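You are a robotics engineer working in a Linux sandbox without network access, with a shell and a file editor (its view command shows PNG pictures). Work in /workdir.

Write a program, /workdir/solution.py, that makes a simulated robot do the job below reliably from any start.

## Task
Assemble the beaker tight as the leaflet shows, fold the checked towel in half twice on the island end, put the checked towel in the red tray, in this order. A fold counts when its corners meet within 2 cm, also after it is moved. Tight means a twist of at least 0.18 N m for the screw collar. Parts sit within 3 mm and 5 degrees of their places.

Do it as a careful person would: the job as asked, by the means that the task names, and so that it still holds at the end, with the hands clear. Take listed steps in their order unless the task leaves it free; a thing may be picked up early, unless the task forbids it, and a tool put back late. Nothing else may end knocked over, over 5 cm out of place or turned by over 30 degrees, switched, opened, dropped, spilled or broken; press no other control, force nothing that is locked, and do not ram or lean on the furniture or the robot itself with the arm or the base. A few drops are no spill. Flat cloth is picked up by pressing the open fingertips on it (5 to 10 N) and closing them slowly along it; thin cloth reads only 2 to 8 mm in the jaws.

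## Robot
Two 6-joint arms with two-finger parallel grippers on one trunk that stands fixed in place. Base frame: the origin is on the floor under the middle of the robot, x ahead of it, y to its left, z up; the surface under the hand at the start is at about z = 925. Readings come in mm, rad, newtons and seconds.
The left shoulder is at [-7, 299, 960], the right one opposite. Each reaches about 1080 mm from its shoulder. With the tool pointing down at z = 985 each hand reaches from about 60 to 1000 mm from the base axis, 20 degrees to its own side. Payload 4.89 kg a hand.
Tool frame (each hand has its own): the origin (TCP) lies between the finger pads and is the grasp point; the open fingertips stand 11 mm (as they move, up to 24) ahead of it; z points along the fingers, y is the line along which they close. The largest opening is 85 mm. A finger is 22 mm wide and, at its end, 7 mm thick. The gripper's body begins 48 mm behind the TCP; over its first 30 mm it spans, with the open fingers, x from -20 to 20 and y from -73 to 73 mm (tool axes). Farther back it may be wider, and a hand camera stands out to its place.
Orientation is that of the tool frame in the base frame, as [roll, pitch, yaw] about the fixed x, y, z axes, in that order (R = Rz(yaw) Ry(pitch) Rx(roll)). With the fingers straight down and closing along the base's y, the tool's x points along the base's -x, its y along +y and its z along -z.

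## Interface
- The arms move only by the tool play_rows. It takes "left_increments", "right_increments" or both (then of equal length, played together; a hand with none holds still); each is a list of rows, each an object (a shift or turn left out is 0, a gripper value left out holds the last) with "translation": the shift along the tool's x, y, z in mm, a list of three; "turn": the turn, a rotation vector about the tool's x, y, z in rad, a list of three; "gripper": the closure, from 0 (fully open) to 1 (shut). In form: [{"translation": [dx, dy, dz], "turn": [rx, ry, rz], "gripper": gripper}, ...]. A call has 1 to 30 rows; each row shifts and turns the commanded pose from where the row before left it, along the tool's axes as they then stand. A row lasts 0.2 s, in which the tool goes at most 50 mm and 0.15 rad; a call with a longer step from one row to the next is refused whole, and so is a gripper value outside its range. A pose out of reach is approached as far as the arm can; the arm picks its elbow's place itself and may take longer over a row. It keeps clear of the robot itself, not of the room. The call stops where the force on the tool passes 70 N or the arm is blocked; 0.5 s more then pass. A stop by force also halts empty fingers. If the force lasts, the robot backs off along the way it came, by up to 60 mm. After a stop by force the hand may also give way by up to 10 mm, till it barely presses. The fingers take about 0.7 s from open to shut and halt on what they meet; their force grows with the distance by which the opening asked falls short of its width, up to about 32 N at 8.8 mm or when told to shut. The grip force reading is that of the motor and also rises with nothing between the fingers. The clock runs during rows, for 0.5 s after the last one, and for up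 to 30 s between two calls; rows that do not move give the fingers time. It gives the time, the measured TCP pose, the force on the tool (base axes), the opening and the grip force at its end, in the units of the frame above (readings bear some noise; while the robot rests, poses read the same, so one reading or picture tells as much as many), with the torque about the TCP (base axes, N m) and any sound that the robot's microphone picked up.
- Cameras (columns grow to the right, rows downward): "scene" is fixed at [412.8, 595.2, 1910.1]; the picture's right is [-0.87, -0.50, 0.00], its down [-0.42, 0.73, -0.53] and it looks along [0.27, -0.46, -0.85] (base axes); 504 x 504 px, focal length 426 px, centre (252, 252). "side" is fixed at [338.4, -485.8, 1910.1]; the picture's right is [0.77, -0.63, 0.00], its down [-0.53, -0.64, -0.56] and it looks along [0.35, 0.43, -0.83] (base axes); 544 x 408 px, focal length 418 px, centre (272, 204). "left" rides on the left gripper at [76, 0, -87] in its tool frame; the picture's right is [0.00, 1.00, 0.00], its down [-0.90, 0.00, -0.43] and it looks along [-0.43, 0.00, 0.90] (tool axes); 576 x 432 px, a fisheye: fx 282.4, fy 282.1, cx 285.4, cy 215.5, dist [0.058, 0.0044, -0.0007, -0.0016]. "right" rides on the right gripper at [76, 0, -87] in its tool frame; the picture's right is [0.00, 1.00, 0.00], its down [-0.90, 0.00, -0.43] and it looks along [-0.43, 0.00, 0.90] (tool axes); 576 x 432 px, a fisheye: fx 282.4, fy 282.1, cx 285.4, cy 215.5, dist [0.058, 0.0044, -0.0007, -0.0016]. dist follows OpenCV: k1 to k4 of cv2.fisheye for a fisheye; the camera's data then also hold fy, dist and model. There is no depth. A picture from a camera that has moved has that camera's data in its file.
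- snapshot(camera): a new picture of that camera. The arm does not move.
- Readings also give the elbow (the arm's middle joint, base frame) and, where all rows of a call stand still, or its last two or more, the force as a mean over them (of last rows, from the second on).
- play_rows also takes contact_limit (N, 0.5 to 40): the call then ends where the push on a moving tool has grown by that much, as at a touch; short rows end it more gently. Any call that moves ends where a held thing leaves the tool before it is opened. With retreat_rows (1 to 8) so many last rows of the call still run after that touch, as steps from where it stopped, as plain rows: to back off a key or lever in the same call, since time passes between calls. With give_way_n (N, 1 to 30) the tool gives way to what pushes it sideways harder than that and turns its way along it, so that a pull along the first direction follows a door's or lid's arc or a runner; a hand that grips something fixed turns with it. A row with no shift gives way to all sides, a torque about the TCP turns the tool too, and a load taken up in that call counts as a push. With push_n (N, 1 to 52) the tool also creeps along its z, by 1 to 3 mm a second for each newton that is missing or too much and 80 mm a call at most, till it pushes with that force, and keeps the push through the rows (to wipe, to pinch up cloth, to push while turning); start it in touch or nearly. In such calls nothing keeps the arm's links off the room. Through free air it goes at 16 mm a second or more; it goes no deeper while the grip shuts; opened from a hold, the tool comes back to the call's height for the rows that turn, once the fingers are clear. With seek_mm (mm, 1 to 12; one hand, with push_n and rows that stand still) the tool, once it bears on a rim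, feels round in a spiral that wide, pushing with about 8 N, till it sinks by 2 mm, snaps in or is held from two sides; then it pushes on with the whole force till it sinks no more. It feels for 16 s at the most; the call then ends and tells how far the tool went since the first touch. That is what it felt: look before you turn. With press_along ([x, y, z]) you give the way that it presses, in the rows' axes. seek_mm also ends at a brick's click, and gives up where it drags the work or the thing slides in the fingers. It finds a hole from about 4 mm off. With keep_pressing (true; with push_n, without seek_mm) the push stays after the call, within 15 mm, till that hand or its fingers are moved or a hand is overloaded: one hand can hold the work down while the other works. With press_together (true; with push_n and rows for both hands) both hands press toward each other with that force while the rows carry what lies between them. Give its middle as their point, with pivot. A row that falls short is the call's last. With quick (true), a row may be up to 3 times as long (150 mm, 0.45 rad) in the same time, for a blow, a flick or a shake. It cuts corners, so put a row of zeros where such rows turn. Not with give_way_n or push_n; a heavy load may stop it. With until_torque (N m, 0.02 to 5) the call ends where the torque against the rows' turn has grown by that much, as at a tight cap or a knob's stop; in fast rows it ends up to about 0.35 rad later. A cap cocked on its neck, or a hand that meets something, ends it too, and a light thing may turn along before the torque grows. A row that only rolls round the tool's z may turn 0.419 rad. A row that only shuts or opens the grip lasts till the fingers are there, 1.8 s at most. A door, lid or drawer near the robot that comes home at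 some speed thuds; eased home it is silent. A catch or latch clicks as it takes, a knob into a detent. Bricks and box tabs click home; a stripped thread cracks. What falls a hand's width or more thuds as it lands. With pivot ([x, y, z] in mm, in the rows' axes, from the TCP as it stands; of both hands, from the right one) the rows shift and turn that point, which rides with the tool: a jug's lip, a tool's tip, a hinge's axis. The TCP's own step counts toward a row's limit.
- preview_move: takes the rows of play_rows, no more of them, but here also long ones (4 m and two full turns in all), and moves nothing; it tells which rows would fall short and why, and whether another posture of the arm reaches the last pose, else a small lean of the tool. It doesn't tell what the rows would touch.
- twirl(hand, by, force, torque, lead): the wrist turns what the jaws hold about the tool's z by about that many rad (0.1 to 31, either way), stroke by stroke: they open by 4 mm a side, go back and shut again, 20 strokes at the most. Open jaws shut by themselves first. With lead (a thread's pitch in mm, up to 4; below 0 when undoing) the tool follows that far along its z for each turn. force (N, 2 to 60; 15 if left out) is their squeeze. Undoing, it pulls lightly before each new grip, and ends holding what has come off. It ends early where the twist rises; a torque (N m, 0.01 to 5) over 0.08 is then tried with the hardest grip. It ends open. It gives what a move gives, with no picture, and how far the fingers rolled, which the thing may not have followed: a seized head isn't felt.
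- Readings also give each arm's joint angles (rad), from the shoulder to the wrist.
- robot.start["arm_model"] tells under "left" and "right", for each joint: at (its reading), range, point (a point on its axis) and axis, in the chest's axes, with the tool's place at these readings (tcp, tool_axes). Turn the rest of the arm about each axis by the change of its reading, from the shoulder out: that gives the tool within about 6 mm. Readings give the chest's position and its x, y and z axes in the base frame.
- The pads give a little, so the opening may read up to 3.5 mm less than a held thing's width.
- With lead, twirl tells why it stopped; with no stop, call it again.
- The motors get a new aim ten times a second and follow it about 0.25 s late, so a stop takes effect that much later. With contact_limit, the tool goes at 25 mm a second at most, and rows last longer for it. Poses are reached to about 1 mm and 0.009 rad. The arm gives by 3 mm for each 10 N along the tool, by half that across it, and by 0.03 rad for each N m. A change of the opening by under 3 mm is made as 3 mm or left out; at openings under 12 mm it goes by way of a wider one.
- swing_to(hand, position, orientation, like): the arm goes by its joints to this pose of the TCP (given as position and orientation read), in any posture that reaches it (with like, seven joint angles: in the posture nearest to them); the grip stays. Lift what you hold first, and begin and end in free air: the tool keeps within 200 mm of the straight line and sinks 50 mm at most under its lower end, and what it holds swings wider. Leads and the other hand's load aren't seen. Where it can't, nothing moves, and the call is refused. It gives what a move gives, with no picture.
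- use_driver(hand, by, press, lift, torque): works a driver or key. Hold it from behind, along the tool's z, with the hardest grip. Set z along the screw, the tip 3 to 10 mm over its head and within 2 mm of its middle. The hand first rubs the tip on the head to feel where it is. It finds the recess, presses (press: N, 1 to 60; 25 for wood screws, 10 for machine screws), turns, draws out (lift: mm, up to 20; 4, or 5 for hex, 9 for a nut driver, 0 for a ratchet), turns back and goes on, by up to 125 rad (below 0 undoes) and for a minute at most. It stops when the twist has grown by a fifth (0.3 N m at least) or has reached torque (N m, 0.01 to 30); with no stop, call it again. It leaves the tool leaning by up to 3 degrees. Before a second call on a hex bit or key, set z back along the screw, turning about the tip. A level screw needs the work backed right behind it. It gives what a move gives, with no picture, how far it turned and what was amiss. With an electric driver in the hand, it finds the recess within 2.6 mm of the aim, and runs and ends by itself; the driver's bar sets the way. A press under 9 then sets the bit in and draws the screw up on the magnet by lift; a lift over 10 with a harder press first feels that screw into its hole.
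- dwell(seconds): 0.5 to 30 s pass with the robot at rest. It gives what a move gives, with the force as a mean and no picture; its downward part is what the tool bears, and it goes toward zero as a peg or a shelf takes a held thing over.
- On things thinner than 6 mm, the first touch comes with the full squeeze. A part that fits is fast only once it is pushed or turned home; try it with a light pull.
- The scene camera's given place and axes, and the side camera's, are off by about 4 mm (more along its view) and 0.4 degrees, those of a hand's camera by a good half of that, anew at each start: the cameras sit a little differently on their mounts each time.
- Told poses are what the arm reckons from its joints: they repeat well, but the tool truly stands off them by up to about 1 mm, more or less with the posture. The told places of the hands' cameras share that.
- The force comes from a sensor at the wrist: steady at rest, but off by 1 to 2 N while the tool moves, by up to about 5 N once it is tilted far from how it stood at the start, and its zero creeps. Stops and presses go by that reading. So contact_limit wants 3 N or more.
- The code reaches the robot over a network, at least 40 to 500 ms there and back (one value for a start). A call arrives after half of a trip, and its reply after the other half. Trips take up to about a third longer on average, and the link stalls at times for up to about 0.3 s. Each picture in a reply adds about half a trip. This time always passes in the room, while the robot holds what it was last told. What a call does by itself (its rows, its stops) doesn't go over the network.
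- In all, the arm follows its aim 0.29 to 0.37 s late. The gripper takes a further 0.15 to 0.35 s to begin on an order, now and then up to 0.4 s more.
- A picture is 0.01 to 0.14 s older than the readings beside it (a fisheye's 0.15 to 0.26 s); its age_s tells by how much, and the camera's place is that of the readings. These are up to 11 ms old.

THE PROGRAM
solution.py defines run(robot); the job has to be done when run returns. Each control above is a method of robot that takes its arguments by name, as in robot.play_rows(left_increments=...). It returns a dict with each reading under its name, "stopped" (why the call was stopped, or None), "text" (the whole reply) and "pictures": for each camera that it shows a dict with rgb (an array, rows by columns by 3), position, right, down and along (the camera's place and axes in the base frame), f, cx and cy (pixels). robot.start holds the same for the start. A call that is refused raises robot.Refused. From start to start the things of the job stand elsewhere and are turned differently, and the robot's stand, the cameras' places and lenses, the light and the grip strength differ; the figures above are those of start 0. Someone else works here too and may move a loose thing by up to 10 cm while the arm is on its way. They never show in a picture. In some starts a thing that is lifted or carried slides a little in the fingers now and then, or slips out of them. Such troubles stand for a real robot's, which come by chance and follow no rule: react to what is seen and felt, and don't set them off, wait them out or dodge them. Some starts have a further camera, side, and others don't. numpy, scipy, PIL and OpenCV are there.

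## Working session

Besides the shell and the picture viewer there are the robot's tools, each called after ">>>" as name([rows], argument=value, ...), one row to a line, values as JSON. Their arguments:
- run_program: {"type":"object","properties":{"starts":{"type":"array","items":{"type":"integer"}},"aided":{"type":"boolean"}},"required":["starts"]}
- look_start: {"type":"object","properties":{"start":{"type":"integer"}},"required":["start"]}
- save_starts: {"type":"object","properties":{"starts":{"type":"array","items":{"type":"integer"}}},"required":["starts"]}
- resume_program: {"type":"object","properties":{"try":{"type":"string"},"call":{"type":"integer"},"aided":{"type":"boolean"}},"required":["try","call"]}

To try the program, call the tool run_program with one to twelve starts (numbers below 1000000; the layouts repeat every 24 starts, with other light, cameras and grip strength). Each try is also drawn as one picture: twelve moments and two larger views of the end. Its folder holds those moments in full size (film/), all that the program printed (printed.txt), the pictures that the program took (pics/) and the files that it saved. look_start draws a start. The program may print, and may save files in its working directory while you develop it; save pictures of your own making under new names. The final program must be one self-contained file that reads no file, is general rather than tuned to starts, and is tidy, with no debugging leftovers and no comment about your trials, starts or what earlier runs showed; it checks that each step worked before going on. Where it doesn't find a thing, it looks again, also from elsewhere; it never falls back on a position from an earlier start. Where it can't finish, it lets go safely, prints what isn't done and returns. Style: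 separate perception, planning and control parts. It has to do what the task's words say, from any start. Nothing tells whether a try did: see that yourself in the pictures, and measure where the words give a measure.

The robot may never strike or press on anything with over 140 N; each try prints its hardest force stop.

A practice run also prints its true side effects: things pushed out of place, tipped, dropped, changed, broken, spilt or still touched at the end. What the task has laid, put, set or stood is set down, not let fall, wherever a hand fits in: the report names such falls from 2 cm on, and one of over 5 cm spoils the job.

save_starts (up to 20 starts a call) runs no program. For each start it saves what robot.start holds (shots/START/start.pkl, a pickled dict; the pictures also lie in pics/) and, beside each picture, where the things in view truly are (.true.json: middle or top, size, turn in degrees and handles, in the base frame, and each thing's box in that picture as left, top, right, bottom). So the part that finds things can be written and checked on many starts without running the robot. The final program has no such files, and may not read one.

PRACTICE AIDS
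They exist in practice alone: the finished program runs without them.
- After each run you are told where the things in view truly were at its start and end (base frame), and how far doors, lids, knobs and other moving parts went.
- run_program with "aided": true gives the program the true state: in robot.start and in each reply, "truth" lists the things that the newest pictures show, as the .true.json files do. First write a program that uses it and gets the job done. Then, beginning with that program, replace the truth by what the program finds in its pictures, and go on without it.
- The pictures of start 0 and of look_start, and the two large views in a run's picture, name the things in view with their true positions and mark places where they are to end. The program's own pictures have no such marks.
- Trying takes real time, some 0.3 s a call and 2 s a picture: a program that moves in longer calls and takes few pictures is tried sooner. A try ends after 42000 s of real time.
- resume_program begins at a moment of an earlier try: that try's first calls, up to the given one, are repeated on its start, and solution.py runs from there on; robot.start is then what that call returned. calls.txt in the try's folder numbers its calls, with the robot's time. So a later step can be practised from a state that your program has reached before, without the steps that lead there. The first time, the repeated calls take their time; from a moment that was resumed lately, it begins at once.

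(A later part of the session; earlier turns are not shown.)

```bash
cd /workdir && ls && wc -l dev/src/*.py && cat build.sh && cat dev/src/a_head.py && cat dev/src/e_job.py
```

```text
build.sh
dev
lg.sh
montage.py
pics
runs
shots
solution.py
start0
tl.sh
v
   86 dev/src/a_head.py
  108 dev/src/b0_shapes.py
  205 dev/src/b1_view.py
  131 dev/src/b2_parts.py
  184 dev/src/b3_flat.py
   59 dev/src/c0_arm.py
  284 dev/src/c1_grips.py
  116 dev/src/c2_folds.py
  146 dev/src/d0_hand.py
  418 dev/src/d1_beaker.py
  272 dev/src/d2_towel.py
   26 dev/src/e_job.py
 2035 total
#!/bin/sh
# build.sh [final|extra.py]
cd /workdir
if [ "$1" = final ]; then cat dev/src/[a-e]*.py > solution.py; else cat dev/src/[a-e]*.py $1 dev/debug.py > solution.py; fi
python -m py_compile solution.py && rm -rf __pycache__
"""Assemble the beaker, fold the checked towel in half twice and lay it in the red tray.

Lengths are in mm, angles in rad and forces in N; places are in the base frame unless said otherwise.
The parts of the file: shapes, perception, planning, control, and the job itself.
"""
from contextlib import suppress
from dataclasses import dataclass, field
from itertools import product

import cv2
import numpy as np
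from scipy import ndimage
from scipy.spatial.transform import Rotation

X, Y, Z = np.eye(3)
TABLE = 925.0


class Trouble(Exception):
    """A step that did not work."""


def unit(v):
    v = np.asarray(v, float)
    return v / (np.linalg.norm(v, axis=-1, keepdims=True) + 1e-12)


def norm(v):
    return np.linalg.norm(v, axis=-1)


def turned(rotvec):
    return cv2.Rodrigues(np.asarray(rotvec, float))[0]


def rotvec(R):
    return Rotation.from_matrix(R).as_rotvec()


def angle_between(a, b):
    return float(np.arccos(np.clip(unit(a) @ unit(b), -1, 1)))


def turn_onto(a, b):
    """The smallest rotation that takes the direction a to the direction b."""
    axis = np.cross(a, b)
    return turned(unit(axis if norm(axis) > 1e-9 else np.cross(a, [0.6, 0.8, 0])) * angle_between(a, b))


def heading(angle):
    return np.array([np.cos(angle), np.sin(angle), 0.0])


def at_height(point, z):
    return np.array([point[0], point[1], z], float)


@dataclass
class Pose:
    p: np.ndarray
    R: np.ndarray = field(default_factory=lambda: np.eye(3))

    def __call__(self, points):
        return np.asarray(points, float) @ self.R.T + self.p

    def __matmul__(self, other):
        return Pose(self(other.p), self.R @ other.R)

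    def inverse(self):
        return Pose(-self.R.T @ self.p, self.R.T)

    def shifted(self, by):
        return Pose(self.p + by, self.R)

    def toward(self, other, share):
        return Pose(self.p + share * (other.p - self.p), self.R @ turned(share * rotvec(self.R.T @ other.R)))

    @property
    def axis(self):
        return self.R[:, 2]


def pointing_down(yaw=0.0, pitch=0.0):
    """Tool axes with the camera behind the fingers as seen along yaw, and the fingers pitched forward."""
    return turned(yaw * Z) @ turned(-pitch * Y) @ np.diag([-1.0, 1.0, -1.0])


# ======================================================================================================
# The job
# ======================================================================================================

def attempt(step, otherwise):
    """Do a step; where it fails, print what is left undone. Tells whether it worked."""
    try:
        step()
    except Exception as trouble:
        print(f'Not done: {otherwise} ({trouble}).')
        DEBUG(traceback.format_exc())
        return False
    return True


def run(robot):
    rig, scene = Rig(robot), Scene()
    assembler, folder = Assembler(rig.right, scene), Folder(rig, scene)
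    if not attempt(rig.calibrate, 'the beaker and the towel are untouched'):
        return
    if not attempt(assembler.assemble, 'the beaker is not assembled'):
        attempt(assembler.abandon, 'a part of the beaker is not put down')
    if not attempt(folder.finish, 'the towel is not folded twice and in the tray'):
        attempt(folder.put_back, 'the towel is not put down')
    attempt(folder.stand_clear, 'the hands are not parked')
```

```bash
cd /workdir && cat dev/src/d1_beaker.py
```

```text
@dataclass
class Load:
    """A part between the fingers: its pose in the tool frame, the opening that it reads, and the one asked for."""
    shape: Shape
    held: Pose
    width: float
    asked: float


class Handler:
    """Finds, takes and puts down the beaker's parts with one hand."""

    LONGEST_SLIDE = 45.0

    def __init__(self, hand, scene):
        self.hand, self.scene, self.load = hand, scene, None

    def go(self, goal, step=45.0):
        self.hand.go(goal, self.scene.obstacles(), self.load and self.load.held(self.load.shape.points), step)

    def look(self):
        view = self.hand.look()
        view.carried = [(self.load.shape, view.tool @ self.load.held)] if self.load else []
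        return view

    def views_of(self, target, distance, yaws):
        views = []
        for yaw in yaws:
            self.go(looking_at(target, yaw, distance + 60 * bool(self.load), self.hand.mount, self.hand.arm))
            if not self.load and self.hand.opening < WIDEST - 5:
                self.hand.set_opening(WIDEST)
            views.append(self.look())
        return views

    def search(self, shape, views, centre, radius, toppled=True):
        floors = [TABLE, BOARD_TOP] + [BOARD_TOP + RING_ON_POST] * (shape is RING)
        return Finder(shape, views, self.scene.others(shape)).search(centre, radius, floors, toppled)

    def survey(self):
        """Find the board, what stands around it and, as far as they show, the parts."""
        scene = self.scene
        for middle in ([760, -330], [700, -450], [700, -150]):
            views = self.views_of(at_height(middle, TABLE), 400, (0.9, -0.9, 0))
            scene.board = find_board(views)
            if scene.board:
                break
        else:
            raise Trouble('the board with the parts is not to be seen')
        scene.clutter = find_clutter(views)
        for shape in (RING, CUP, COLLAR, POST, SPOUT, COVER):
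            pose, support = scene.likeliest(shape, self.search(shape, views, scene.board.centre, 200, toppled=False))
            if support > shape.sure:
                scene.note(shape, pose)

    def close_views(self, shape):
        """Two near views of a shape, from the side on which less stands in the way."""
        middle = self.scene.poses[shape](shape.middle)
        offsets = self.scene.obstacles(shape, *self.scene.fitted) - middle
        in_way = lambda yaw: np.sum(norm(offsets - np.outer(offsets[:, 2], Z - 0.5 * heading(yaw))) < 45)
        yaws = min([(0.9, -0.9), (1.7, 0), (0, -1.7)], key=lambda pair: sum(map(in_way, pair)))
        return self.views_of(middle, 230 + 0.4 * shape.height, yaws)

    def confirm(self, shape):
        """Look from near by where a shape is noted, and correct the note. Gives the views if it is there."""
        scene = self.scene
        for _ in range(3):
            views, noted = self.close_views(shape), scene.poses[shape]
            finder = Finder(shape, views, scene.hiding(shape))
            fits = finder.follow(noted, (0, 10, 20) if scene.on_cup(shape) else (0,))
            pose, support = scene.likeliest(shape, fits + self.search(shape, views, noted.p, 110))
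            if shape is CUP and pose.axis[2] > 0.999:
                pose, support = finder.refine(scene.standing(pose), [3, 3, 0.1], 1e-4, (3, 2, 1, 1))
            if support < shape.sure - 0.1:
                break
            scene.note(shape, pose)
            if norm(pose(shape.middle) - noted(shape.middle)) < 30:
                return views if support > shape.sure else None
        return None

    def locate(self, shape):
        """Find a shape, if need be by looking round for it, and give two near views of it."""
        scene = self.scene
        last = scene.poses[shape].p if shape in scene.poses else scene.board.centre
        places = [last, scene.board.centre] + [last + 260 * heading(a) for a in np.radians([90, -90, 180, 45, -45])]
        views = shape in scene.poses and self.confirm(shape)
        while places and not views:
            place = at_height(np.clip(places.pop(0)[:2], [430, -650], [850, 100]), TABLE)
            fits = self.search(shape, self.views_of(place, 380, (0.9, 0, -0.9)), place, 230)
            pose, support = scene.likeliest(shape, fits)
            if support > shape.sure - 0.1:
                scene.note(shape, pose)
                views = self.confirm(shape)
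        if not views:
            raise Trouble(f'the {shape.name} is not to be found')
        return views

    def still_there(self, shape, view):
        return Finder(shape, [view], self.scene.hiding(shape)).support(self.scene.poses[shape]) > 0.12

    def check_load(self):
        """Measure how the held part sits in the fingers, and give the view."""
        view, load = self.look(), self.load
        pose, support = Finder(load.shape, [view]).refine_held(view.tool @ load.held, view.tool)
        if abs(self.hand.opening - load.width) > 4 or support < 0.1:
            self.abandon()
            raise Trouble(f'the {load.shape.name} has slipped')
        change = norm(pose(load.shape.points) - view.tool(load.held(load.shape.points))).max()
        if support > 0.2 and (change > 2.5 or not load.shape.round):
            if load.shape.round and angle_between(pose.axis, view.tool.R @ load.held.axis) < 0.04:
                pose = Pose(pose(load.shape.middle), view.tool.R @ load.held.R) @ Pose(-load.shape.middle)
            load.held, view.carried = view.tool.inverse() @ pose, [(load.shape, pose)]
        return view

    def take(self, shape, grip, views):
        """Close the fingers on a located shape and lift it a little."""
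        hand, scene, first = self.hand, self.scene, self.scene.poses[shape]
        hand.set_opening(grip.opening)
        brink = 8 + tip_ahead(grip.opening) - (grip.tool.inverse()(shape.points)[:, 2].min() if shape.round else 0)
        self.go(backed_off(first @ grip.tool, brink + 30))
        hand.move(backed_off(first @ grip.tool, brink), step=5, contact_limit=6)
        last = self.look()
        pose, _ = Finder(shape, views + [last], scene.hiding(shape)).settled(first)
        if shape.round:
            pose = Pose(pose.p, turn_onto(first.axis, pose.axis) @ first.R)
        scene.poses[shape], tool = pose, pose @ grip.tool
        if self.still_there(shape, last):
            hand.trim(backed_off(tool, brink))
            if hand.move(tool, step=5, contact_limit=6) or norm(hand.pose.p - tool.p) < 2.5:
                asked = grip.width - 3 if shape is COVER else 0
                hand.set_opening(asked)
                if max(asked + 1, grip.width - 3.5) < hand.opening < grip.width + 3.5:
                    held = hand.pose.inverse() @ pose if shape.round else grip.held.inverse()
                    self.load = Load(shape, held, hand.opening, asked)
                    del scene.poses[shape]
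                    hand.rise(18)
                    return self.check_load()
                hand.set_opening(grip.opening)
        hand.move(backed_off(tool, brink + 30), step=20)
        raise Trouble(f'the fingers have missed the {shape.name}')

    def tool_for(self, target):
        return target @ self.load.held.inverse()

    def lower_onto(self, target, beyond):
        """Lower the held part from just above to a pose, and on till it touches. Gives how far above it stops."""
        self.hand.move(self.tool_for(target).shifted(-beyond * Z), step=2.5, contact_limit=4)
        return self.height_over(target)

    def height_over(self, target):
        return self.hand.pose(self.load.held.p)[2] - target.p[2]

    def release(self):
        load, self.load = self.load, None
        self.scene.note(load.shape, self.hand.pose @ load.held)
        self.hand.set_opening(load.width + 16)
        self.hand.move(backed_off(self.hand.pose, 55), step=15)

    def put_down(self, target):
        self.go(self.tool_for(target).shifted(25 * Z), 25)
        self.check_load()
        self.hand.trim(self.tool_for(target).shifted(10 * Z))
        self.lower_onto(target, 15)
        self.release()

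    def set_down_blindly(self):
        """Lower the held part onto the island, however far it may have slid down in the fingers."""
        hand, load, slide = self.hand, self.load, self.LONGEST_SLIDE * Z
        pose = hand.pose @ load.held
        with suppress(Trouble):
            target = self.within_reach(restings(load.shape, pose.R, self.scene.free_spot(120)))
            lowest = hand.pose.inverse()(pose(load.shape.points) - slide)
            hand.go(self.tool_for(target).shifted(slide), self.scene.obstacles(), lowest, 20)
        pose = hand.pose @ load.held
        self.lower_onto(resting(load.shape, pose.R, at_height(pose(load.shape.middle), TABLE)), 3)
        self.release()

    def abandon(self):
        """Set down what still hangs in the fingers; where they have lost it, note where to look for it."""
        load, scene = self.load, self.scene
        if load and self.hand.opening > load.asked + 1:
            self.set_down_blindly()
        elif load:
            shape, pose, self.load = load.shape, self.hand.pose @ load.held, None
            over_cup = shape is not CUP and norm((pose.p - scene.poses[CUP].p)[:2]) < 25
            scene.note(shape, scene.seat(shape, pose.R) if over_cup else resting(shape, np.eye(3), at_height(pose.p, TABLE)))

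    def fetch(self, shape):
        """Have a part in the hand, held so that it can be fitted. One that lies awkwardly is first laid anew."""
        arm, scene = self.hand.arm, self.scene
        if self.load and self.load.shape is shape:
            return self.check_load()
        self.abandon()
        for _ in range(4):
            views = self.locate(shape)
            pose, spot = scene.poses[shape], scene.free_spot(130, shape)
            grip = choose_grip(shape, pose, grips_for(shape), scene, arm)
            if grip:
                return self.take(shape, grip, views)
            plan = turning(shape, pose, spot, scene, arm) or righting(shape, pose, spot, scene, arm)
            if plan:
                self.lay_anew(shape, *plan, views)
            else:
                self.make_room(shape)
        raise Trouble(f'the {shape.name} cannot be taken as it lies')

    def lay_anew(self, shape, grip, target, views):
        try:
            self.take(shape, grip, views)
            self.put_down(target)
        finally:
            self.abandon()

    def make_room(self, shape):
        """Take away the loose part that stands nearest to a shape."""
        arm, scene = self.hand.arm, self.scene

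        def distance(other):
            return norm(scene.poses[other](other.middle) - scene.poses[shape](shape.middle))

        other = min((other for other, _ in scene.others(shape, POST, CUP, *scene.fitted)), key=distance, default=None)
        views = other and distance(other) < 130 and self.locate(other)
        grip = views and distance(other) < 130 and choose_grip(other, scene.poses[other], grips_for(other), scene, arm)
        if not grip:
            raise Trouble(f'the {shape.name} cannot be taken as it lies')
        self.take(other, grip, views)
        self.put_down(self.upright_at(scene.free_spot(130) + other.height * Z))

    def within_reach(self, targets):
        """The first of these poses that the arm can bring the held part to."""
        for target in targets:
            tool = self.tool_for(target)
            if self.hand.arm.reaches(tool, tool.shifted(90 * Z), obstacles=self.scene.obstacles()):
                return target
        raise Trouble(f'the place of the {self.load.shape.name} is out of reach')

    def upright_at(self, place):
        """A pose of the held part with its top at that place."""
        return self.within_reach(Pose(place, R) for R in upright_turns(self.load.shape, self.load.held, self.hand.pose))


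class Assembler(Handler):
    """Puts the beaker together."""

    ENTRY = {RING: 22, SPOUT: 9, COLLAR: 10, COVER: 8}
    WISHED_TWIST, LEAST_TWIST = 0.30, 0.22

    def __init__(self, hand, scene):
        super().__init__(hand, scene)
        self.cup_aside = self.tight = False

    def assemble(self):
        """Work through the leaflet; after a mishap, go on from where things then stand."""
        self.survey()
        for tries_left in reversed(range(16)):
            try:
                return self.carry_on()
            except Trouble:
                if not tries_left:
                    raise

    def carry_on(self):
        if not self.cup_aside or self.scene.poses[CUP].axis[2] < 0.999:
            self.stand_cup_aside()
        for shape in (RING, SPOUT, COLLAR):
            if shape not in self.scene.fitted:
                self.fit(shape)
        if not self.tight:
            self.tighten()
            self.tight = True
        self.close_cover()

    def stand_cup_aside(self):
        """Stand the cup on the bare island, where the hand has room and the towel will pass it by."""
        self.cup_aside = False
        self.fetch(CUP)
        self.put_down(self.upright_at(self.scene.free_spot(110) + CUP.height * Z))
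        self.cup_aside = True

    def aim(self, shape):
        """Bring the held part just over its seat on the cup, and give that seat."""
        scene, views = self.scene, []
        for rise, aside in ((55, 90), (8, 0)):
            seat = self.upright_at(scene.seat(shape).p)
            tool = self.tool_for(seat)
            self.go(tool.shifted((self.ENTRY[shape] + rise) * Z + aside * at_height(tool.R[:, 1], 0)), 25)
            views.append(self.check_load())
            cup, support = Finder(CUP, views, scene.others(CUP)).refine(scene.poses[CUP], [3, 3, 0.2], 1e-4)
            scene.note(CUP, cup if support > 0.2 else scene.poses[CUP])
            if support < 0.2 or not self.still_there(CUP, views[-1]):
                self.locate(CUP)
                raise Trouble('the cup keeps moving')
        seat = scene.seat(shape, seat.R)
        self.hand.trim(self.tool_for(seat).shifted((self.ENTRY[shape] + 3) * Z))
        return seat

    def hook_on(self, seat, low):
        """Start the held part on the rim slantwise, and give its seat as it then lies."""
        hand = self.hand
        above, beside, drawn, level = hooking(seat, MOUTHS[self.load.shape], low)
        hand.rise(6)
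        hand.move(self.tool_for(above), step=5)
        hand.trim(self.tool_for(above))
        hand.move(self.tool_for(beside), step=1.0, contact_limit=3)
        dip = self.height_over(drawn) * Z
        hand.move(self.tool_for(drawn.shifted(dip + 0.3 * Z)), step=1.0)
        hand.move(*(self.tool_for(drawn.toward(level, share).shifted(dip)) for share in np.linspace(0.2, 1, 5)))
        return Pose(at_height(level.p, seat.p[2]), seat.R)

    def slip_on(self, seat):
        """Lower the held part onto its seat; slantwise, where it catches on the rim."""
        hand, shape = self.hand, self.load.shape
        ahead = unit(at_height(hand.pose.R[:, 0] * np.sign(hand.pose.R[0, 0]), 0))
        for low in (None, ahead, np.cross(Z, ahead), -ahead):
            if self.lower_onto(seat if low is None else self.hook_on(seat, low), 3) > 2.5:
                if shape is not RING:
                    hand.press(10)
                    hand.ease()
                if self.height_over(seat) > 2.5:
                    self.check_load()
            if self.height_over(seat) < 4:
                return
        hand.rise(30)
        self.abandon()
        raise Trouble(f'the {shape.name} does not go onto the cup')

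    def put_on(self, shape):
        self.fetch(shape)
        self.slip_on(self.aim(shape))
        self.release()

    def sits(self, shape):
        """Look whether a part that is supposed to be on the cup sits in its place there."""
        scene = self.scene
        if not scene.on_cup(shape):
            return False
        views = self.locate(CUP)
        seat = scene.seat(shape, scene.poses[shape].R)
        pose, support = Finder(shape, views).settled(seat)
        if support < 0.25 or norm(pose.p - seat.p) > 4.5 or angle_between(pose.axis, Z) > 0.1:
            return False
        scene.poses[shape] = Pose(seat.p, pose.R)
        return True

    def fit(self, shape):
        """Put a part on the cup, and see that it sits there."""
        if not self.sits(shape):
            self.put_on(shape)
            if not self.sits(shape):
                raise Trouble(f'the {shape.name} does not sit in its place')
        self.scene.fitted.append(shape)

    def grip_collar(self):
        """Grip the collar by its upper step, with the wrist turned back for a long stroke."""
        hand, top = self.hand, self.scene.poses[COLLAR].p
        bearing = np.arctan2(*(top - hand.arm.points[0])[1::-1])
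        tool = Pose(top + (tip_ahead(COLLAR_STEP_WIDTH) - COLLAR_STEP_HEIGHT + 1.5) * Z, pointing_down(bearing + 2.2))
        hand.set_opening(70)
        self.go(tool.shifted(35 * Z))
        if self.still_there(CUP, self.look()) and hand.move(tool.shifted(3 * Z), step=5, contact_limit=6):
            hand.trim(tool)
            hand.set_opening(0)
            if abs(hand.opening - COLLAR_STEP_WIDTH) < 2.5:
                return
            hand.set_opening(70)
        hand.rise(40)
        self.locate(CUP)
        raise Trouble('the fingers have missed the collar')

    def tighten(self):
        """Screw the collar down. The fingertips push on its ledge, which keeps the cup from turning along."""
        hand, scene = self.hand, self.scene
        for _ in range(4):
            self.grip_collar()
            rest, twist = hand.read('moment')[2], 0.0
            hand.press(35)
            if not hand.play([{'turn': [0, 0, 0.15]}] * 30, push_n=35, until_torque=0.08):
                hand.press(52)
                for _ in range(11):
                    hand.play([{'turn': [0, 0, 0.025]}] * 3, push_n=52)
                    twist = max(twist, hand.read('moment')[2] - rest)
                    if twist > self.WISHED_TWIST:
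                        break
            hand.ease()
            top = hand.pose.p + (COLLAR_STEP_HEIGHT - tip_ahead(COLLAR_STEP_WIDTH)) * Z
            scene.note(CUP, Pose(at_height(top, scene.poses[CUP].p[2])))
            scene.poses[COLLAR] = Pose(top)
            hand.set_opening(70)
            hand.rise(35)
            if twist > self.LEAST_TWIST and top[2] - scene.poses[CUP].p[2] < TIGHT_COLLAR + 1.8:
                return
        raise Trouble('the collar does not come tight')

    def close_cover(self):
        """Put the cover on and press it home with the fingertips, till it snaps."""
        hand = self.hand
        self.fetch(COVER)
        hand.rig.sounds = ''
        self.put_on(COVER)
        if 'snap' in hand.rig.sounds:
            return
        tool = Pose(self.scene.poses[COVER].p + tip_ahead(10) * Z, pointing_down())
        self.go(tool.shifted(25 * Z))
        hand.set_opening(10)
        if self.still_there(CUP, self.look()):
            hand.trim(tool.shifted(10 * Z))
            hand.move(tool.shifted(-5 * Z), step=2.5, contact_limit=4)
            for force in (15, 30, 42, 52):
                hand.press(force, 8)
                if 'snap' in hand.rig.sounds:
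                    break
            hand.ease()
        snapped = 'snap' in hand.rig.sounds
        hand.rise(60)
        hand.set_opening(WIDEST)
        if not snapped:
            self.locate(CUP)
            raise Trouble('the cover does not snap on')
```

```bash
cd /workdir && cat dev/src/b0_shapes.py dev/src/c0_arm.py dev/src/c1_grips.py
```

```text
# ======================================================================================================
# Shapes: the gripper and the things of the job, each as a list of convex pieces
# ======================================================================================================

WIDEST = 85.2
PAD_HALF_WIDTH = 11.0
PAD_THICKNESS = 7.0


def tip_ahead(opening):
    """How far the fingertips stand ahead of the TCP."""
    return float(np.interp(opening, [15, 36, 58, 72, 85], [24, 23, 20, 16.5, 10.5]))


def box(xs, ys, zs):
    return np.array([[x, y, z] for x in xs for y in ys for z in zs], float)


def gripper_pieces(opening):
    """The fingers, their links and the palm, in the tool frame."""
    gap, tip = opening / 2, tip_ahead(opening)
    pieces = [box([-30, 30], [-42, 42], [-60, -78])]
    for side in (-1, 1):
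        root = box([-14, 14], side * np.array([gap - 1, gap + 16]), [tip - 39])
        pieces += [box([-PAD_HALF_WIDTH, PAD_HALF_WIDTH], side * np.array([gap, gap + PAD_THICKNESS]), [tip - 38, tip]),
                   box([-8, 8], side * np.array([gap, gap + 13]), [tip - 38, tip - 7]),
                   np.vstack([root, box([-20, 20], side * np.array([0.8 * gap, 0.4 * gap + 50]), [-46]),
                              box([-20, 20], side * np.array([10, 73]), [-68])])]
    return pieces


def hand_points(*openings):
    """Points that span the gripper at these openings, with its wrist and its camera."""
    return np.vstack([box([-42, 100], [-42, 42], [-160, -62]), *(np.vstack(gripper_pieces(one)) for one in openings)])


def circle(radius, z, count=32):
    turn = np.linspace(0, 2 * np.pi, count, endpoint=False)
    return np.c_[radius * np.cos(turn), radius * np.sin(turn), np.full(count, z)]


WRIST = circle(145, -242)


def lathe(*profile):
    return [np.vstack([circle(*a), circle(*b)]) for a, b in zip(profile, profile[1:]) if a[1] != b[1]]


def rod(path, radius):
    """A round rod along a path that lies in the x-z plane."""
    path, section = np.array(path, float), circle(radius, 0, 12)
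    across = np.cross(unit(np.gradient(path, axis=0)), Y)
    rims = [point + section[:, :1] * side + section[:, 1:2] * Y for point, side in zip(path, across)]
    return [np.vstack(pair) for pair in zip(rims, rims[1:])]


def band(inner, outer, top, bottom):
    corners = np.stack([circle(r, z) for r in (inner, outer) for z in (top, bottom)], axis=1)
    return [np.vstack([corners[k - 1], corners[k]]) for k in range(len(corners))]


def handle_path(side):
    bend = [(43 + 14 * np.sin(a), -18.5 + 14 * np.cos(a)) for a in np.linspace(0, np.pi / 2, 4)]
    return [(side * r, 0, z) for r, z in [(29, -4.5), (39, -4.5), *bend, (56.7, -25), (56.4, -49)]]


@dataclass(eq=False)
class Shape:
    """A rigid thing. Its origin is the middle of its top, its z axis points up when it stands.

    tilts are those at which it stands or leans, toppled those at which it may lie after a fall (degrees).
    sure is the share of its outline that pictures have to confirm.
    """
    name: str
    tint: str
    pieces: list
    tilts: tuple = (0,)
    toppled: tuple = ()
    round: bool = True
    hole: float = 0.0
    sure: float = 0.42

    def __post_init__(self):
        self.points = np.unique(np.vstack(self.pieces).round(3), axis=0)
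        self.height = -self.points[:, 2].min()
        self.middle = np.array([0, 0, -self.height / 2])


CUP = Shape('cup', 'teal', lathe((22.7, 0), (23.2, -20.5), (27, -20.5), (27.9, -23), (27.7, -50), (27.2, -78),
                                 (26.6, -104), (25.8, -107)), toppled=(89,), sure=0.3)
RING = Shape('handle ring', 'yellow', band(24.3, 30, 0, -8.5) + rod(handle_path(-1), 4.5) + rod(handle_path(1), 4.5),
             tilts=(0, 55), toppled=(180,), round=False)
SPOUT = Shape('spout', 'white', lathe((5.5, 0), (7.1, -2), (7.25, -17), (12, -22), (14.5, -29.5), (22.5, -29.5),
                                      (22.5, -32), (19.3, -32), (18.2, -40)), tilts=(0, 33), toppled=(62, 119))
COLLAR = Shape('screw collar', 'teal', lathe((26.1, 0), (26.4, -7), (28.8, -7), (28.8, -21.5)),
               tilts=(0, 19), toppled=(90, 180), hole=15.2)
COVER = Shape('cover', 'clear', lathe((19, 0), (24.3, -3), (27.3, -8), (27.9, -14), (28, -44)),
              tilts=(0, 19), toppled=(90, 180))
POST = Shape('post', 'white', lathe((24, 0), (26, -2), (25.8, -53)))

# The heights of the parts' tops over that of the cup: as they are put on, and of the collar once it is tight.
SEATS = {RING: -12.0, SPOUT: 32.0, COLLAR: 13.5, COVER: 47.0}
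MOUTHS = {RING: (24.0, 8.5, 20.5), SPOUT: (-18.2, 40, 8), COLLAR: (23.5, 21.5, 9), COVER: (26.5, 44, 7)}
TIGHT_COLLAR = 9.0
RING_ON_POST = 13.0
COLLAR_STEP_WIDTH, COLLAR_STEP_HEIGHT = 52.5, 7.0



# ======================================================================================================
# Planning
# ======================================================================================================

class ArmModel:
    """The joints of one arm, to tell beforehand where its tool can go."""

    def __init__(self, start, side):
        model = start['arm_model'][side]
        self.used = norm(np.array(model['axis'])) > 0.5
        chest = Pose(np.array(start['chest position'], float), np.array(start['chest axes'], float).T)
        self.axes = unit(np.array(model['axis'])[self.used] @ chest.R.T)
        self.points = chest(np.array(model['point'])[self.used])
        self.rest = np.array(model['at'])[self.used]
        self.low, self.high = np.array(model['range'])[self.used].T
        self.tool = Pose(chest(model['tcp']), Rotation.from_euler('xyz', start[side + '_orientation']).as_matrix())

    def forward(self, joints):
        """The tool's pose, and each joint's point and axis."""
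        frame, points, axes = Pose(np.zeros(3)), [], []
        for point, axis, angle in zip(self.points, self.axes, joints - self.rest):
            points.append(frame(point))
            axes.append(frame.R @ axis)
            R = turned(axis * angle)
            frame = frame @ Pose(point - R @ point, R)
        return frame @ self.tool, np.array(points), np.array(axes)

    def solve(self, pose, spare=0.2):
        """Joint angles for a pose in the arm's usual posture, or None where they'd come near a limit."""
        joints = self.rest.copy()
        for _ in range(40):
            tool, points, axes = self.forward(joints)
            joints[-1] += axes[-1] @ tool.axis * np.arctan2(tool.R[:, 1] @ pose.R[:, 0] - tool.R[:, 0] @ pose.R[:, 1],
                                                            tool.R[:, 0] @ pose.R[:, 0] + tool.R[:, 1] @ pose.R[:, 1])
            joints[-1] = (joints[-1] + np.pi) % (2 * np.pi) - np.pi
            tool, points, axes = self.forward(joints)
            error = np.r_[pose.p - tool.p, 300 * rotvec(pose.R @ tool.R.T)]
            if norm(error) < 0.3:
                inside = np.all(joints > self.low + spare) and np.all(joints < self.high - spare)
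                return joints if inside else None
            slopes = np.vstack([np.cross(axes, tool.p - points).T, 300 * axes.T])
            step = np.linalg.solve(slopes.T @ slopes + 25 * np.eye(6), slopes.T @ error)
            joints[:-1] = np.clip(joints + step / max(1, 2.5 * np.abs(step).max()), self.low, self.high)[:-1]
            joints[-1] += step[-1]
        return None

    def reaches(self, *poses, obstacles=np.zeros((0, 3))):
        """Whether the arm can take these poses with its wrist clear of the island and of the given points."""
        for pose in poses:
            joints = self.solve(pose)
            if joints is None:
                return False
            wrist = np.vstack([self.forward(joints)[1][3:], pose(WRIST.mean(axis=0))])
            if wrist[:, 2].min() < BOARD_TOP + 65 or norm(wrist[:, None] - obstacles).min(initial=99) < 80:
                return False
        return True


class Scene:
    """What is known of the things on the island."""

    def __init__(self):
        self.poses = {}
        self.fitted = []
        self.board = self.tray = None
        self.clutter = np.zeros((0, 3))

    def standing(self, cup):
        """The pose of an upright cup, set to the height of what it stands on."""
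        return Pose(at_height(cup.p, CUP.height + (BOARD_TOP if self.board.outside(cup.p) < 0 else TABLE)))

    def note(self, shape, pose):
        """Note where a shape is. The cup takes its parts along, as long as it stands."""
        if shape is CUP:
            if pose.axis[2] > 0.999:
                pose = self.standing(pose)
            else:
                self.fitted.clear()
            for part in self.fitted:
                self.poses[part] = self.poses[part].shifted(pose.p - self.poses[CUP].p)
        self.poses[shape] = pose

    def seat(self, shape, R=np.eye(3)):
        return Pose(self.poses[CUP].p + SEATS[shape] * Z, R)

    def on_cup(self, shape, pose=None):
        pose = pose or self.poses.get(shape)
        return shape in SEATS and CUP in self.poses and pose is not None and norm(pose.p - self.seat(shape).p) < 35

    def merit(self, shape, pose, support):
        """A pose counts for less where the shape would lean, float over the island or be sunk into it."""
        points = pose(shape.points)
        floating = points[:, 2].min() - self.floor(pose(shape.middle), 3) - RING_ON_POST * (shape is RING)
        sunk = (self.floor(points, -5) - points[:, 2]).max() - 1
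        gap = 0 if self.on_cup(shape, pose) else max(floating, sunk)
        leaning = shape.round and 0.13 < angle_between(pose.axis, Z) < 0.8
        return support - np.clip(0.04 * (gap - 3), 0, 0.25) - 0.08 * leaning

    def likeliest(self, shape, fits):
        return max(fits, key=lambda fit: self.merit(shape, *fit), default=(None, 0.0))

    def others(self, *shapes):
        return [(shape, pose) for shape, pose in self.poses.items() if shape not in shapes]

    def hiding(self, shape):
        """The known things that may hide a shape: not those of the beaker, where it lies on top of that."""
        return self.others(shape, CUP, *self.fitted) if self.on_cup(shape) else self.others(shape)

    def obstacles(self, *ignored):
        points = [pose(shape.points * [share, share, 1]) for shape, pose in self.others(*ignored)
                  for share in ((1, 0.5) if shape.round else (1,))]
        return np.vstack([self.clutter, *points])

    def floor(self, points, margin=5):
        return np.where(self.board.outside(points) < margin, BOARD_TOP, TABLE + 1)

    def free_spot(self, room, *ignored):
        """A place on the bare island with so much room around it, if possible before the board's right corner."""
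        wish = at_height(self.board.corners[0] - 110 * X - 10 * Y, TABLE)
        spots, obstacles = grid(wish, 240, 15), self.obstacles(*ignored)[:, :2]
        spots = spots[(spots[:, 0] > wish[0] - 20) & (spots[:, 1] > wish[1] - 125)]
        gaps = np.minimum(norm(spots[:, None, :2] - obstacles).min(axis=1), self.board.outside(spots) + 30)
        return spots[np.argmin(norm(spots - wish) + 10 * np.maximum(room - gaps, 0))]


@dataclass
class Grip:
    """A way to hold a shape: the tool's pose in the shape's frame as it closes, and once the pads have righted it."""
    tool: Pose
    held: Pose
    width: float
    opening: float
    cost: float


def pads_at(point, approach, closing, width):
    """The tool pose that has the point between the pads, 8 mm behind their tips."""
    return Pose(point + (8 - tip_ahead(width)) * approach, np.c_[np.cross(closing, approach), closing, approach])


ROUND_GRIPS = {CUP: (55.8, 48), SPOUT: (14.5, 16), COLLAR: (58, 17.5), COVER: (56, 30)}


def round_grips(shape):
    width, deepest = ROUND_GRIPS[shape]
    for turn in np.linspace(-np.pi, np.pi, 24, endpoint=False):
        for pitch in (0, -0.22, 0.22, -0.45, 0.45):
            for less in (0, 3):
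                depth = deepest - less - 8 * np.cos(pitch) - 9 * abs(np.sin(pitch))
                tool = pads_at(-depth * Z, turned(pitch * heading(turn)) @ -Z, heading(turn), width)
                for spare in (22, 12):
                    yield Grip(tool, tool, width, width + spare, 3 * abs(pitch) + 0.2 * less + 0.4 * (spare < 20))


def handle_grips():
    """The ring by the bend of a handle; the pads turn the handle into their own plane."""
    for side in (-1, 1):
        bend = Pose(np.array([side * 50, 0, -4.5]))
        for closing in (Y, -Y):
            for pitch in (0, 0.25, 0.5):
                for depth in (17, 12, 7):
                    approach = turned(side * pitch * Y) @ -Z
                    held = pads_at(bend.p - depth * Z, approach, closing, 9)
                    camera_outside = held.R[0, 0] * side > 0
                    for skew in (0, -0.2, 0.2, -0.4, 0.4):
                        tool = bend @ Pose(np.zeros(3), turned(skew * X)) @ bend.inverse() @ held
                        yield Grip(tool, held, 9, 24 + 30 * abs(skew),
                                   1.5 * pitch + 0.08 * (17 - depth) + 2 * abs(skew) + 0.5 * camera_outside)


def girth_grips():
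    """The ring across its band, between the handles."""
    for turn in np.radians([90, 70, 110, -90, -70, -110]):
        for pitch in (0, -0.2, 0.2, -0.4, 0.4, -0.6, 0.6):
            tool = pads_at(-3 * Z, turned(pitch * heading(turn)) @ -Z, heading(turn), 60)
            for spare in (20, 12):
                yield Grip(tool, tool, 60, 60 + spare, 2.5 + 1.5 * abs(pitch) + abs(np.cos(turn)) + 0.4 * (spare < 20))


def band_grips():
    """The ring by the flat faces of its band: good enough to move it, though not to fit it."""
    for turn in np.radians([50, 70, 90, 110, 130, -50, -70, -90, -110, -130]):
        point = 27 * heading(turn) - 4.25 * Z
        for closing in (Z, -Z):
            for pitch in (0, -0.35, 0.35):
                held = pads_at(point, -heading(turn + pitch), closing, 8.5)
                yield Grip(held, held, 8.5, 28, abs(pitch) + abs(np.cos(turn)))


WAISTS = {CUP: (55.5, [(0, 0, -50), (0, 0, -34), (0, 0, -68)]), RING: (9, [(-56.5, 0, -34), (56.5, 0, -34)]),
          SPOUT: (14.5, [(0, 0, -9)]), COLLAR: (58, [(0, 0, -16)]), COVER: (56, [(0, 0, -29)])}


def waist_grips(shape, pose):
    """Grips on a toppled shape that close level, so that the hand can tip it back about the line of closing."""
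    width, points = WAISTS[shape]
    if not shape.round:
        lines = [pose.R[:, 0]]
    elif abs(pose.axis[2]) < 0.97:
        lines = [unit(np.cross(Z, pose.axis))]
    else:
        lines = [heading(turn) for turn in np.arange(0, np.pi, 0.4)]
    for point, line, sign, slant, deeper in product(points, lines, (1, -1), np.arange(-1.2, 1.25, 0.1), (5, 0)):
        approach = turned(slant * line) @ unit(line[2] * line - Z)
        tool = pose.inverse() @ pads_at(pose(point) + deeper * approach, approach, sign * line, width)
        yield Grip(tool, tool, width, width + 14, 0.3 * (deeper == 0) + 0.01 * abs(point[2] - points[0][2]))


def grips_for(shape):
    return [*handle_grips(), *girth_grips()] if shape is RING else list(round_grips(shape))


def backed_off(tool, distance):
    return tool.shifted(-distance * tool.axis)


def clearance(tool, opening, obstacles):
    """The gap between the gripper, with its camera, and the nearest of the points."""
    local = tool.inverse()(obstacles[norm(obstacles - tool.p) < 170])
    gap, tip = opening / 2, tip_ahead(opening)
    local[:, 1] = np.abs(local[:, 1])
    blocks = [([-11, gap, -30], [11, gap + 7, tip + 2]), ([-8, gap, -30], [8, gap + 13, tip - 7]),
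              ([-16, gap - 1, -40], [16, gap + 18, tip - 39]), ([-20, 0, -160], [20, 0.4 * gap + 52, -44]),
              ([-42, 0, -160], [100, 42, -62])]
    return min(norm(np.maximum(np.maximum(low - local, local - high), 0)).min(initial=99)
               for low, high in np.array(blocks))


def height_over_floor(tool, grip, scene):
    points = tool(hand_points(grip.opening, grip.width))
    return (points[:, 2] - scene.floor(points)).min()


def lean_of(tool):
    return angle_between(tool.axis, -Z)


def grip_cost(grip, tool, scene, obstacles, most_lean=1.1):
    """How awkward a grip is with the tool in that pose; infinite where the hand would touch something."""
    if lean_of(tool) > most_lean or height_over_floor(tool, grip, scene) < 0.8:
        return np.inf
    gap = min(clearance(backed_off(tool, back), grip.opening, obstacles) for back in (0, 25))
    crowded = (max(0, 14 - gap) / 7) ** 2 if gap > 1.5 else np.inf
    return grip.cost + 0.7 * lean_of(tool) + crowded + 0.15 * (1 + tool.R[0, 0])


def cheapest_first(options, cost):
    return [option for price, option in sorted(((cost(one), one) for one in options), key=lambda pair: pair[0]) if price < np.inf]


def workable(tool, arm, obstacles):
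    return arm.reaches(tool, backed_off(tool, 70), tool.shifted(70 * Z), obstacles=obstacles)


def choose_grip(shape, pose, grips, scene, arm):
    obstacles = scene.obstacles(shape)
    grips = cheapest_first(grips, lambda grip: grip_cost(grip, pose @ grip.tool, scene, obstacles))
    return next((grip for grip in grips if workable(pose @ grip.tool, arm, obstacles)), None)


def resting(shape, R, spot):
    """The pose in which a shape so turned rests with its middle over a spot."""
    return Pose(spot - at_height(R @ shape.middle, (shape.points @ R[2]).min()), R)


def restings(shape, R, spot):
    """Such poses all round the upright, the least turned ones first."""
    turns = sorted(np.linspace(-np.pi, np.pi, 16, endpoint=False), key=abs)
    return [resting(shape, turned(turn * Z) @ R, spot) for turn in turns]


def turning(shape, pose, spot, scene, arm):
    """A grip on the ring's band, and a pose to lay it down in, turned so that it can then be taken by a handle."""
    grip = shape is RING and choose_grip(shape, pose, band_grips(), scene, arm)
    for new in restings(shape, pose.R, spot) if grip else []:
        if workable(new @ grip.tool, arm, scene.obstacles(shape)) and choose_grip(shape, new, grips_for(shape), scene, arm):
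            return grip, new
    return None


def righting(shape, pose, spot, scene, arm):
    """A grip on a toppled shape, and a pose to put it down in that is as nearly upright as the hand can make it."""
    obstacles, options = scene.obstacles(shape), []
    for grip in waist_grips(shape, pose):
        tool = pose @ grip.tool
        cost = grip_cost(grip, tool, scene, obstacles, 1.25)
        for turn in np.arange(-2.4, 2.45, 0.1) if cost < np.inf else []:
            new = resting(shape, turned(turn * tool.R[:, 1]) @ pose.R, spot)
            tilt, leans = angle_between(new.axis, Z), np.array([lean_of(tool), lean_of(new @ grip.tool)])
            if tilt < min(1.6, angle_between(pose.axis, Z) - 0.5) and leans[1] < 1.25:
                options.append((cost + 5 * tilt + leans @ leans, grip, new))
    for _, grip, new in cheapest_first(options, lambda option: option[0]):
        if height_over_floor(new @ grip.tool, grip, scene) > 3 and workable(pose @ grip.tool, arm, obstacles):
            for laid in restings(shape, new.R, spot):
                tool = laid @ grip.tool
                if grip_cost(grip, tool, scene, obstacles, 1.25) < 3 and workable(tool, arm, obstacles):
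                    return grip, laid
    return None


def upright_turns(shape, held, tool):
    """Upright orientations for a held shape, those first that need the least turning of the tool."""
    if shape is RING:
        options = [turned(turn * Z) for turn in (0, np.pi, 0.5, -0.5, np.pi - 0.5, np.pi + 0.5)]
        return sorted(options, key=lambda R: (abs(R[0, 1]) > 0.1, (R @ held.R.T)[0, 0]))
    upright = turn_onto((tool @ held).axis, Z) @ tool.R @ held.R
    options = [turned(turn * Z) @ upright for turn in np.linspace(-np.pi, np.pi, 16, endpoint=False)]
    return sorted(options, key=lambda R: (R @ held.R.T)[0, 0])


def hooking(seat, mouth, low):
    """Poses that bring a part in slantwise: its low side passes the rim, draws the cup into line, and it is righted.

    mouth is the radius (below 0 for a plug), how deep that edge lies under the part's top, and how far it goes in.
    """
    radius, depth, entry = mouth
    edge = seat.p + (entry - depth) * Z + abs(radius) * low
    slant = Pose(edge, turned(0.15 * np.cross(Z, low))) @ Pose(-edge) @ seat.shifted(entry * Z)
    out = np.sign(radius) * low
    return (slant.shifted(3.5 * out + 3 * Z), slant.shifted(3.5 * out - 5 * Z),
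            slant.shifted(-1.2 * out), seat.shifted(entry * Z - 1.2 * out))


def cruising_height(start, goal, body, obstacles):
    """The TCP's height that takes a body, given as points in the tool frame, over all that lies between two poses."""
    spanned = np.vstack([body @ start.toward(goal, share).R.T for share in np.linspace(0, 1, 5)])
    way, offsets = (goal.p - start.p)[:2], obstacles[:, :2] - start.p[:2]
    aside = norm(offsets - np.outer(np.clip(offsets @ way / (way @ way + 1e-9), 0, 1), way))
    return obstacles[aside < norm(spanned[:, :2]).max() + 15, 2].max(initial=BOARD_TOP) + 18 - spanned[:, 2].min()


def looking_at(target, yaw, distance, mount, arm, pitch=0.0, above=0.07):
    """A tool pose within reach from which the camera has the target by that angle above the picture's middle."""
    sight = mount.R @ unit([0, -np.tan(above), 1])
    for share, more in [(1, 0), (1, 0.15), (0.7, 0.3), (0.4, 0.45), (0, 0.6)]:
        R = pointing_down(share * yaw, pitch + more)
        tool = Pose(target - R @ (distance * sight + mount.p), R)
        if arm.reaches(tool, tool.shifted(20 * Z)):
            return tool
    raise Trouble('a place that has to be looked at is out of reach')
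```

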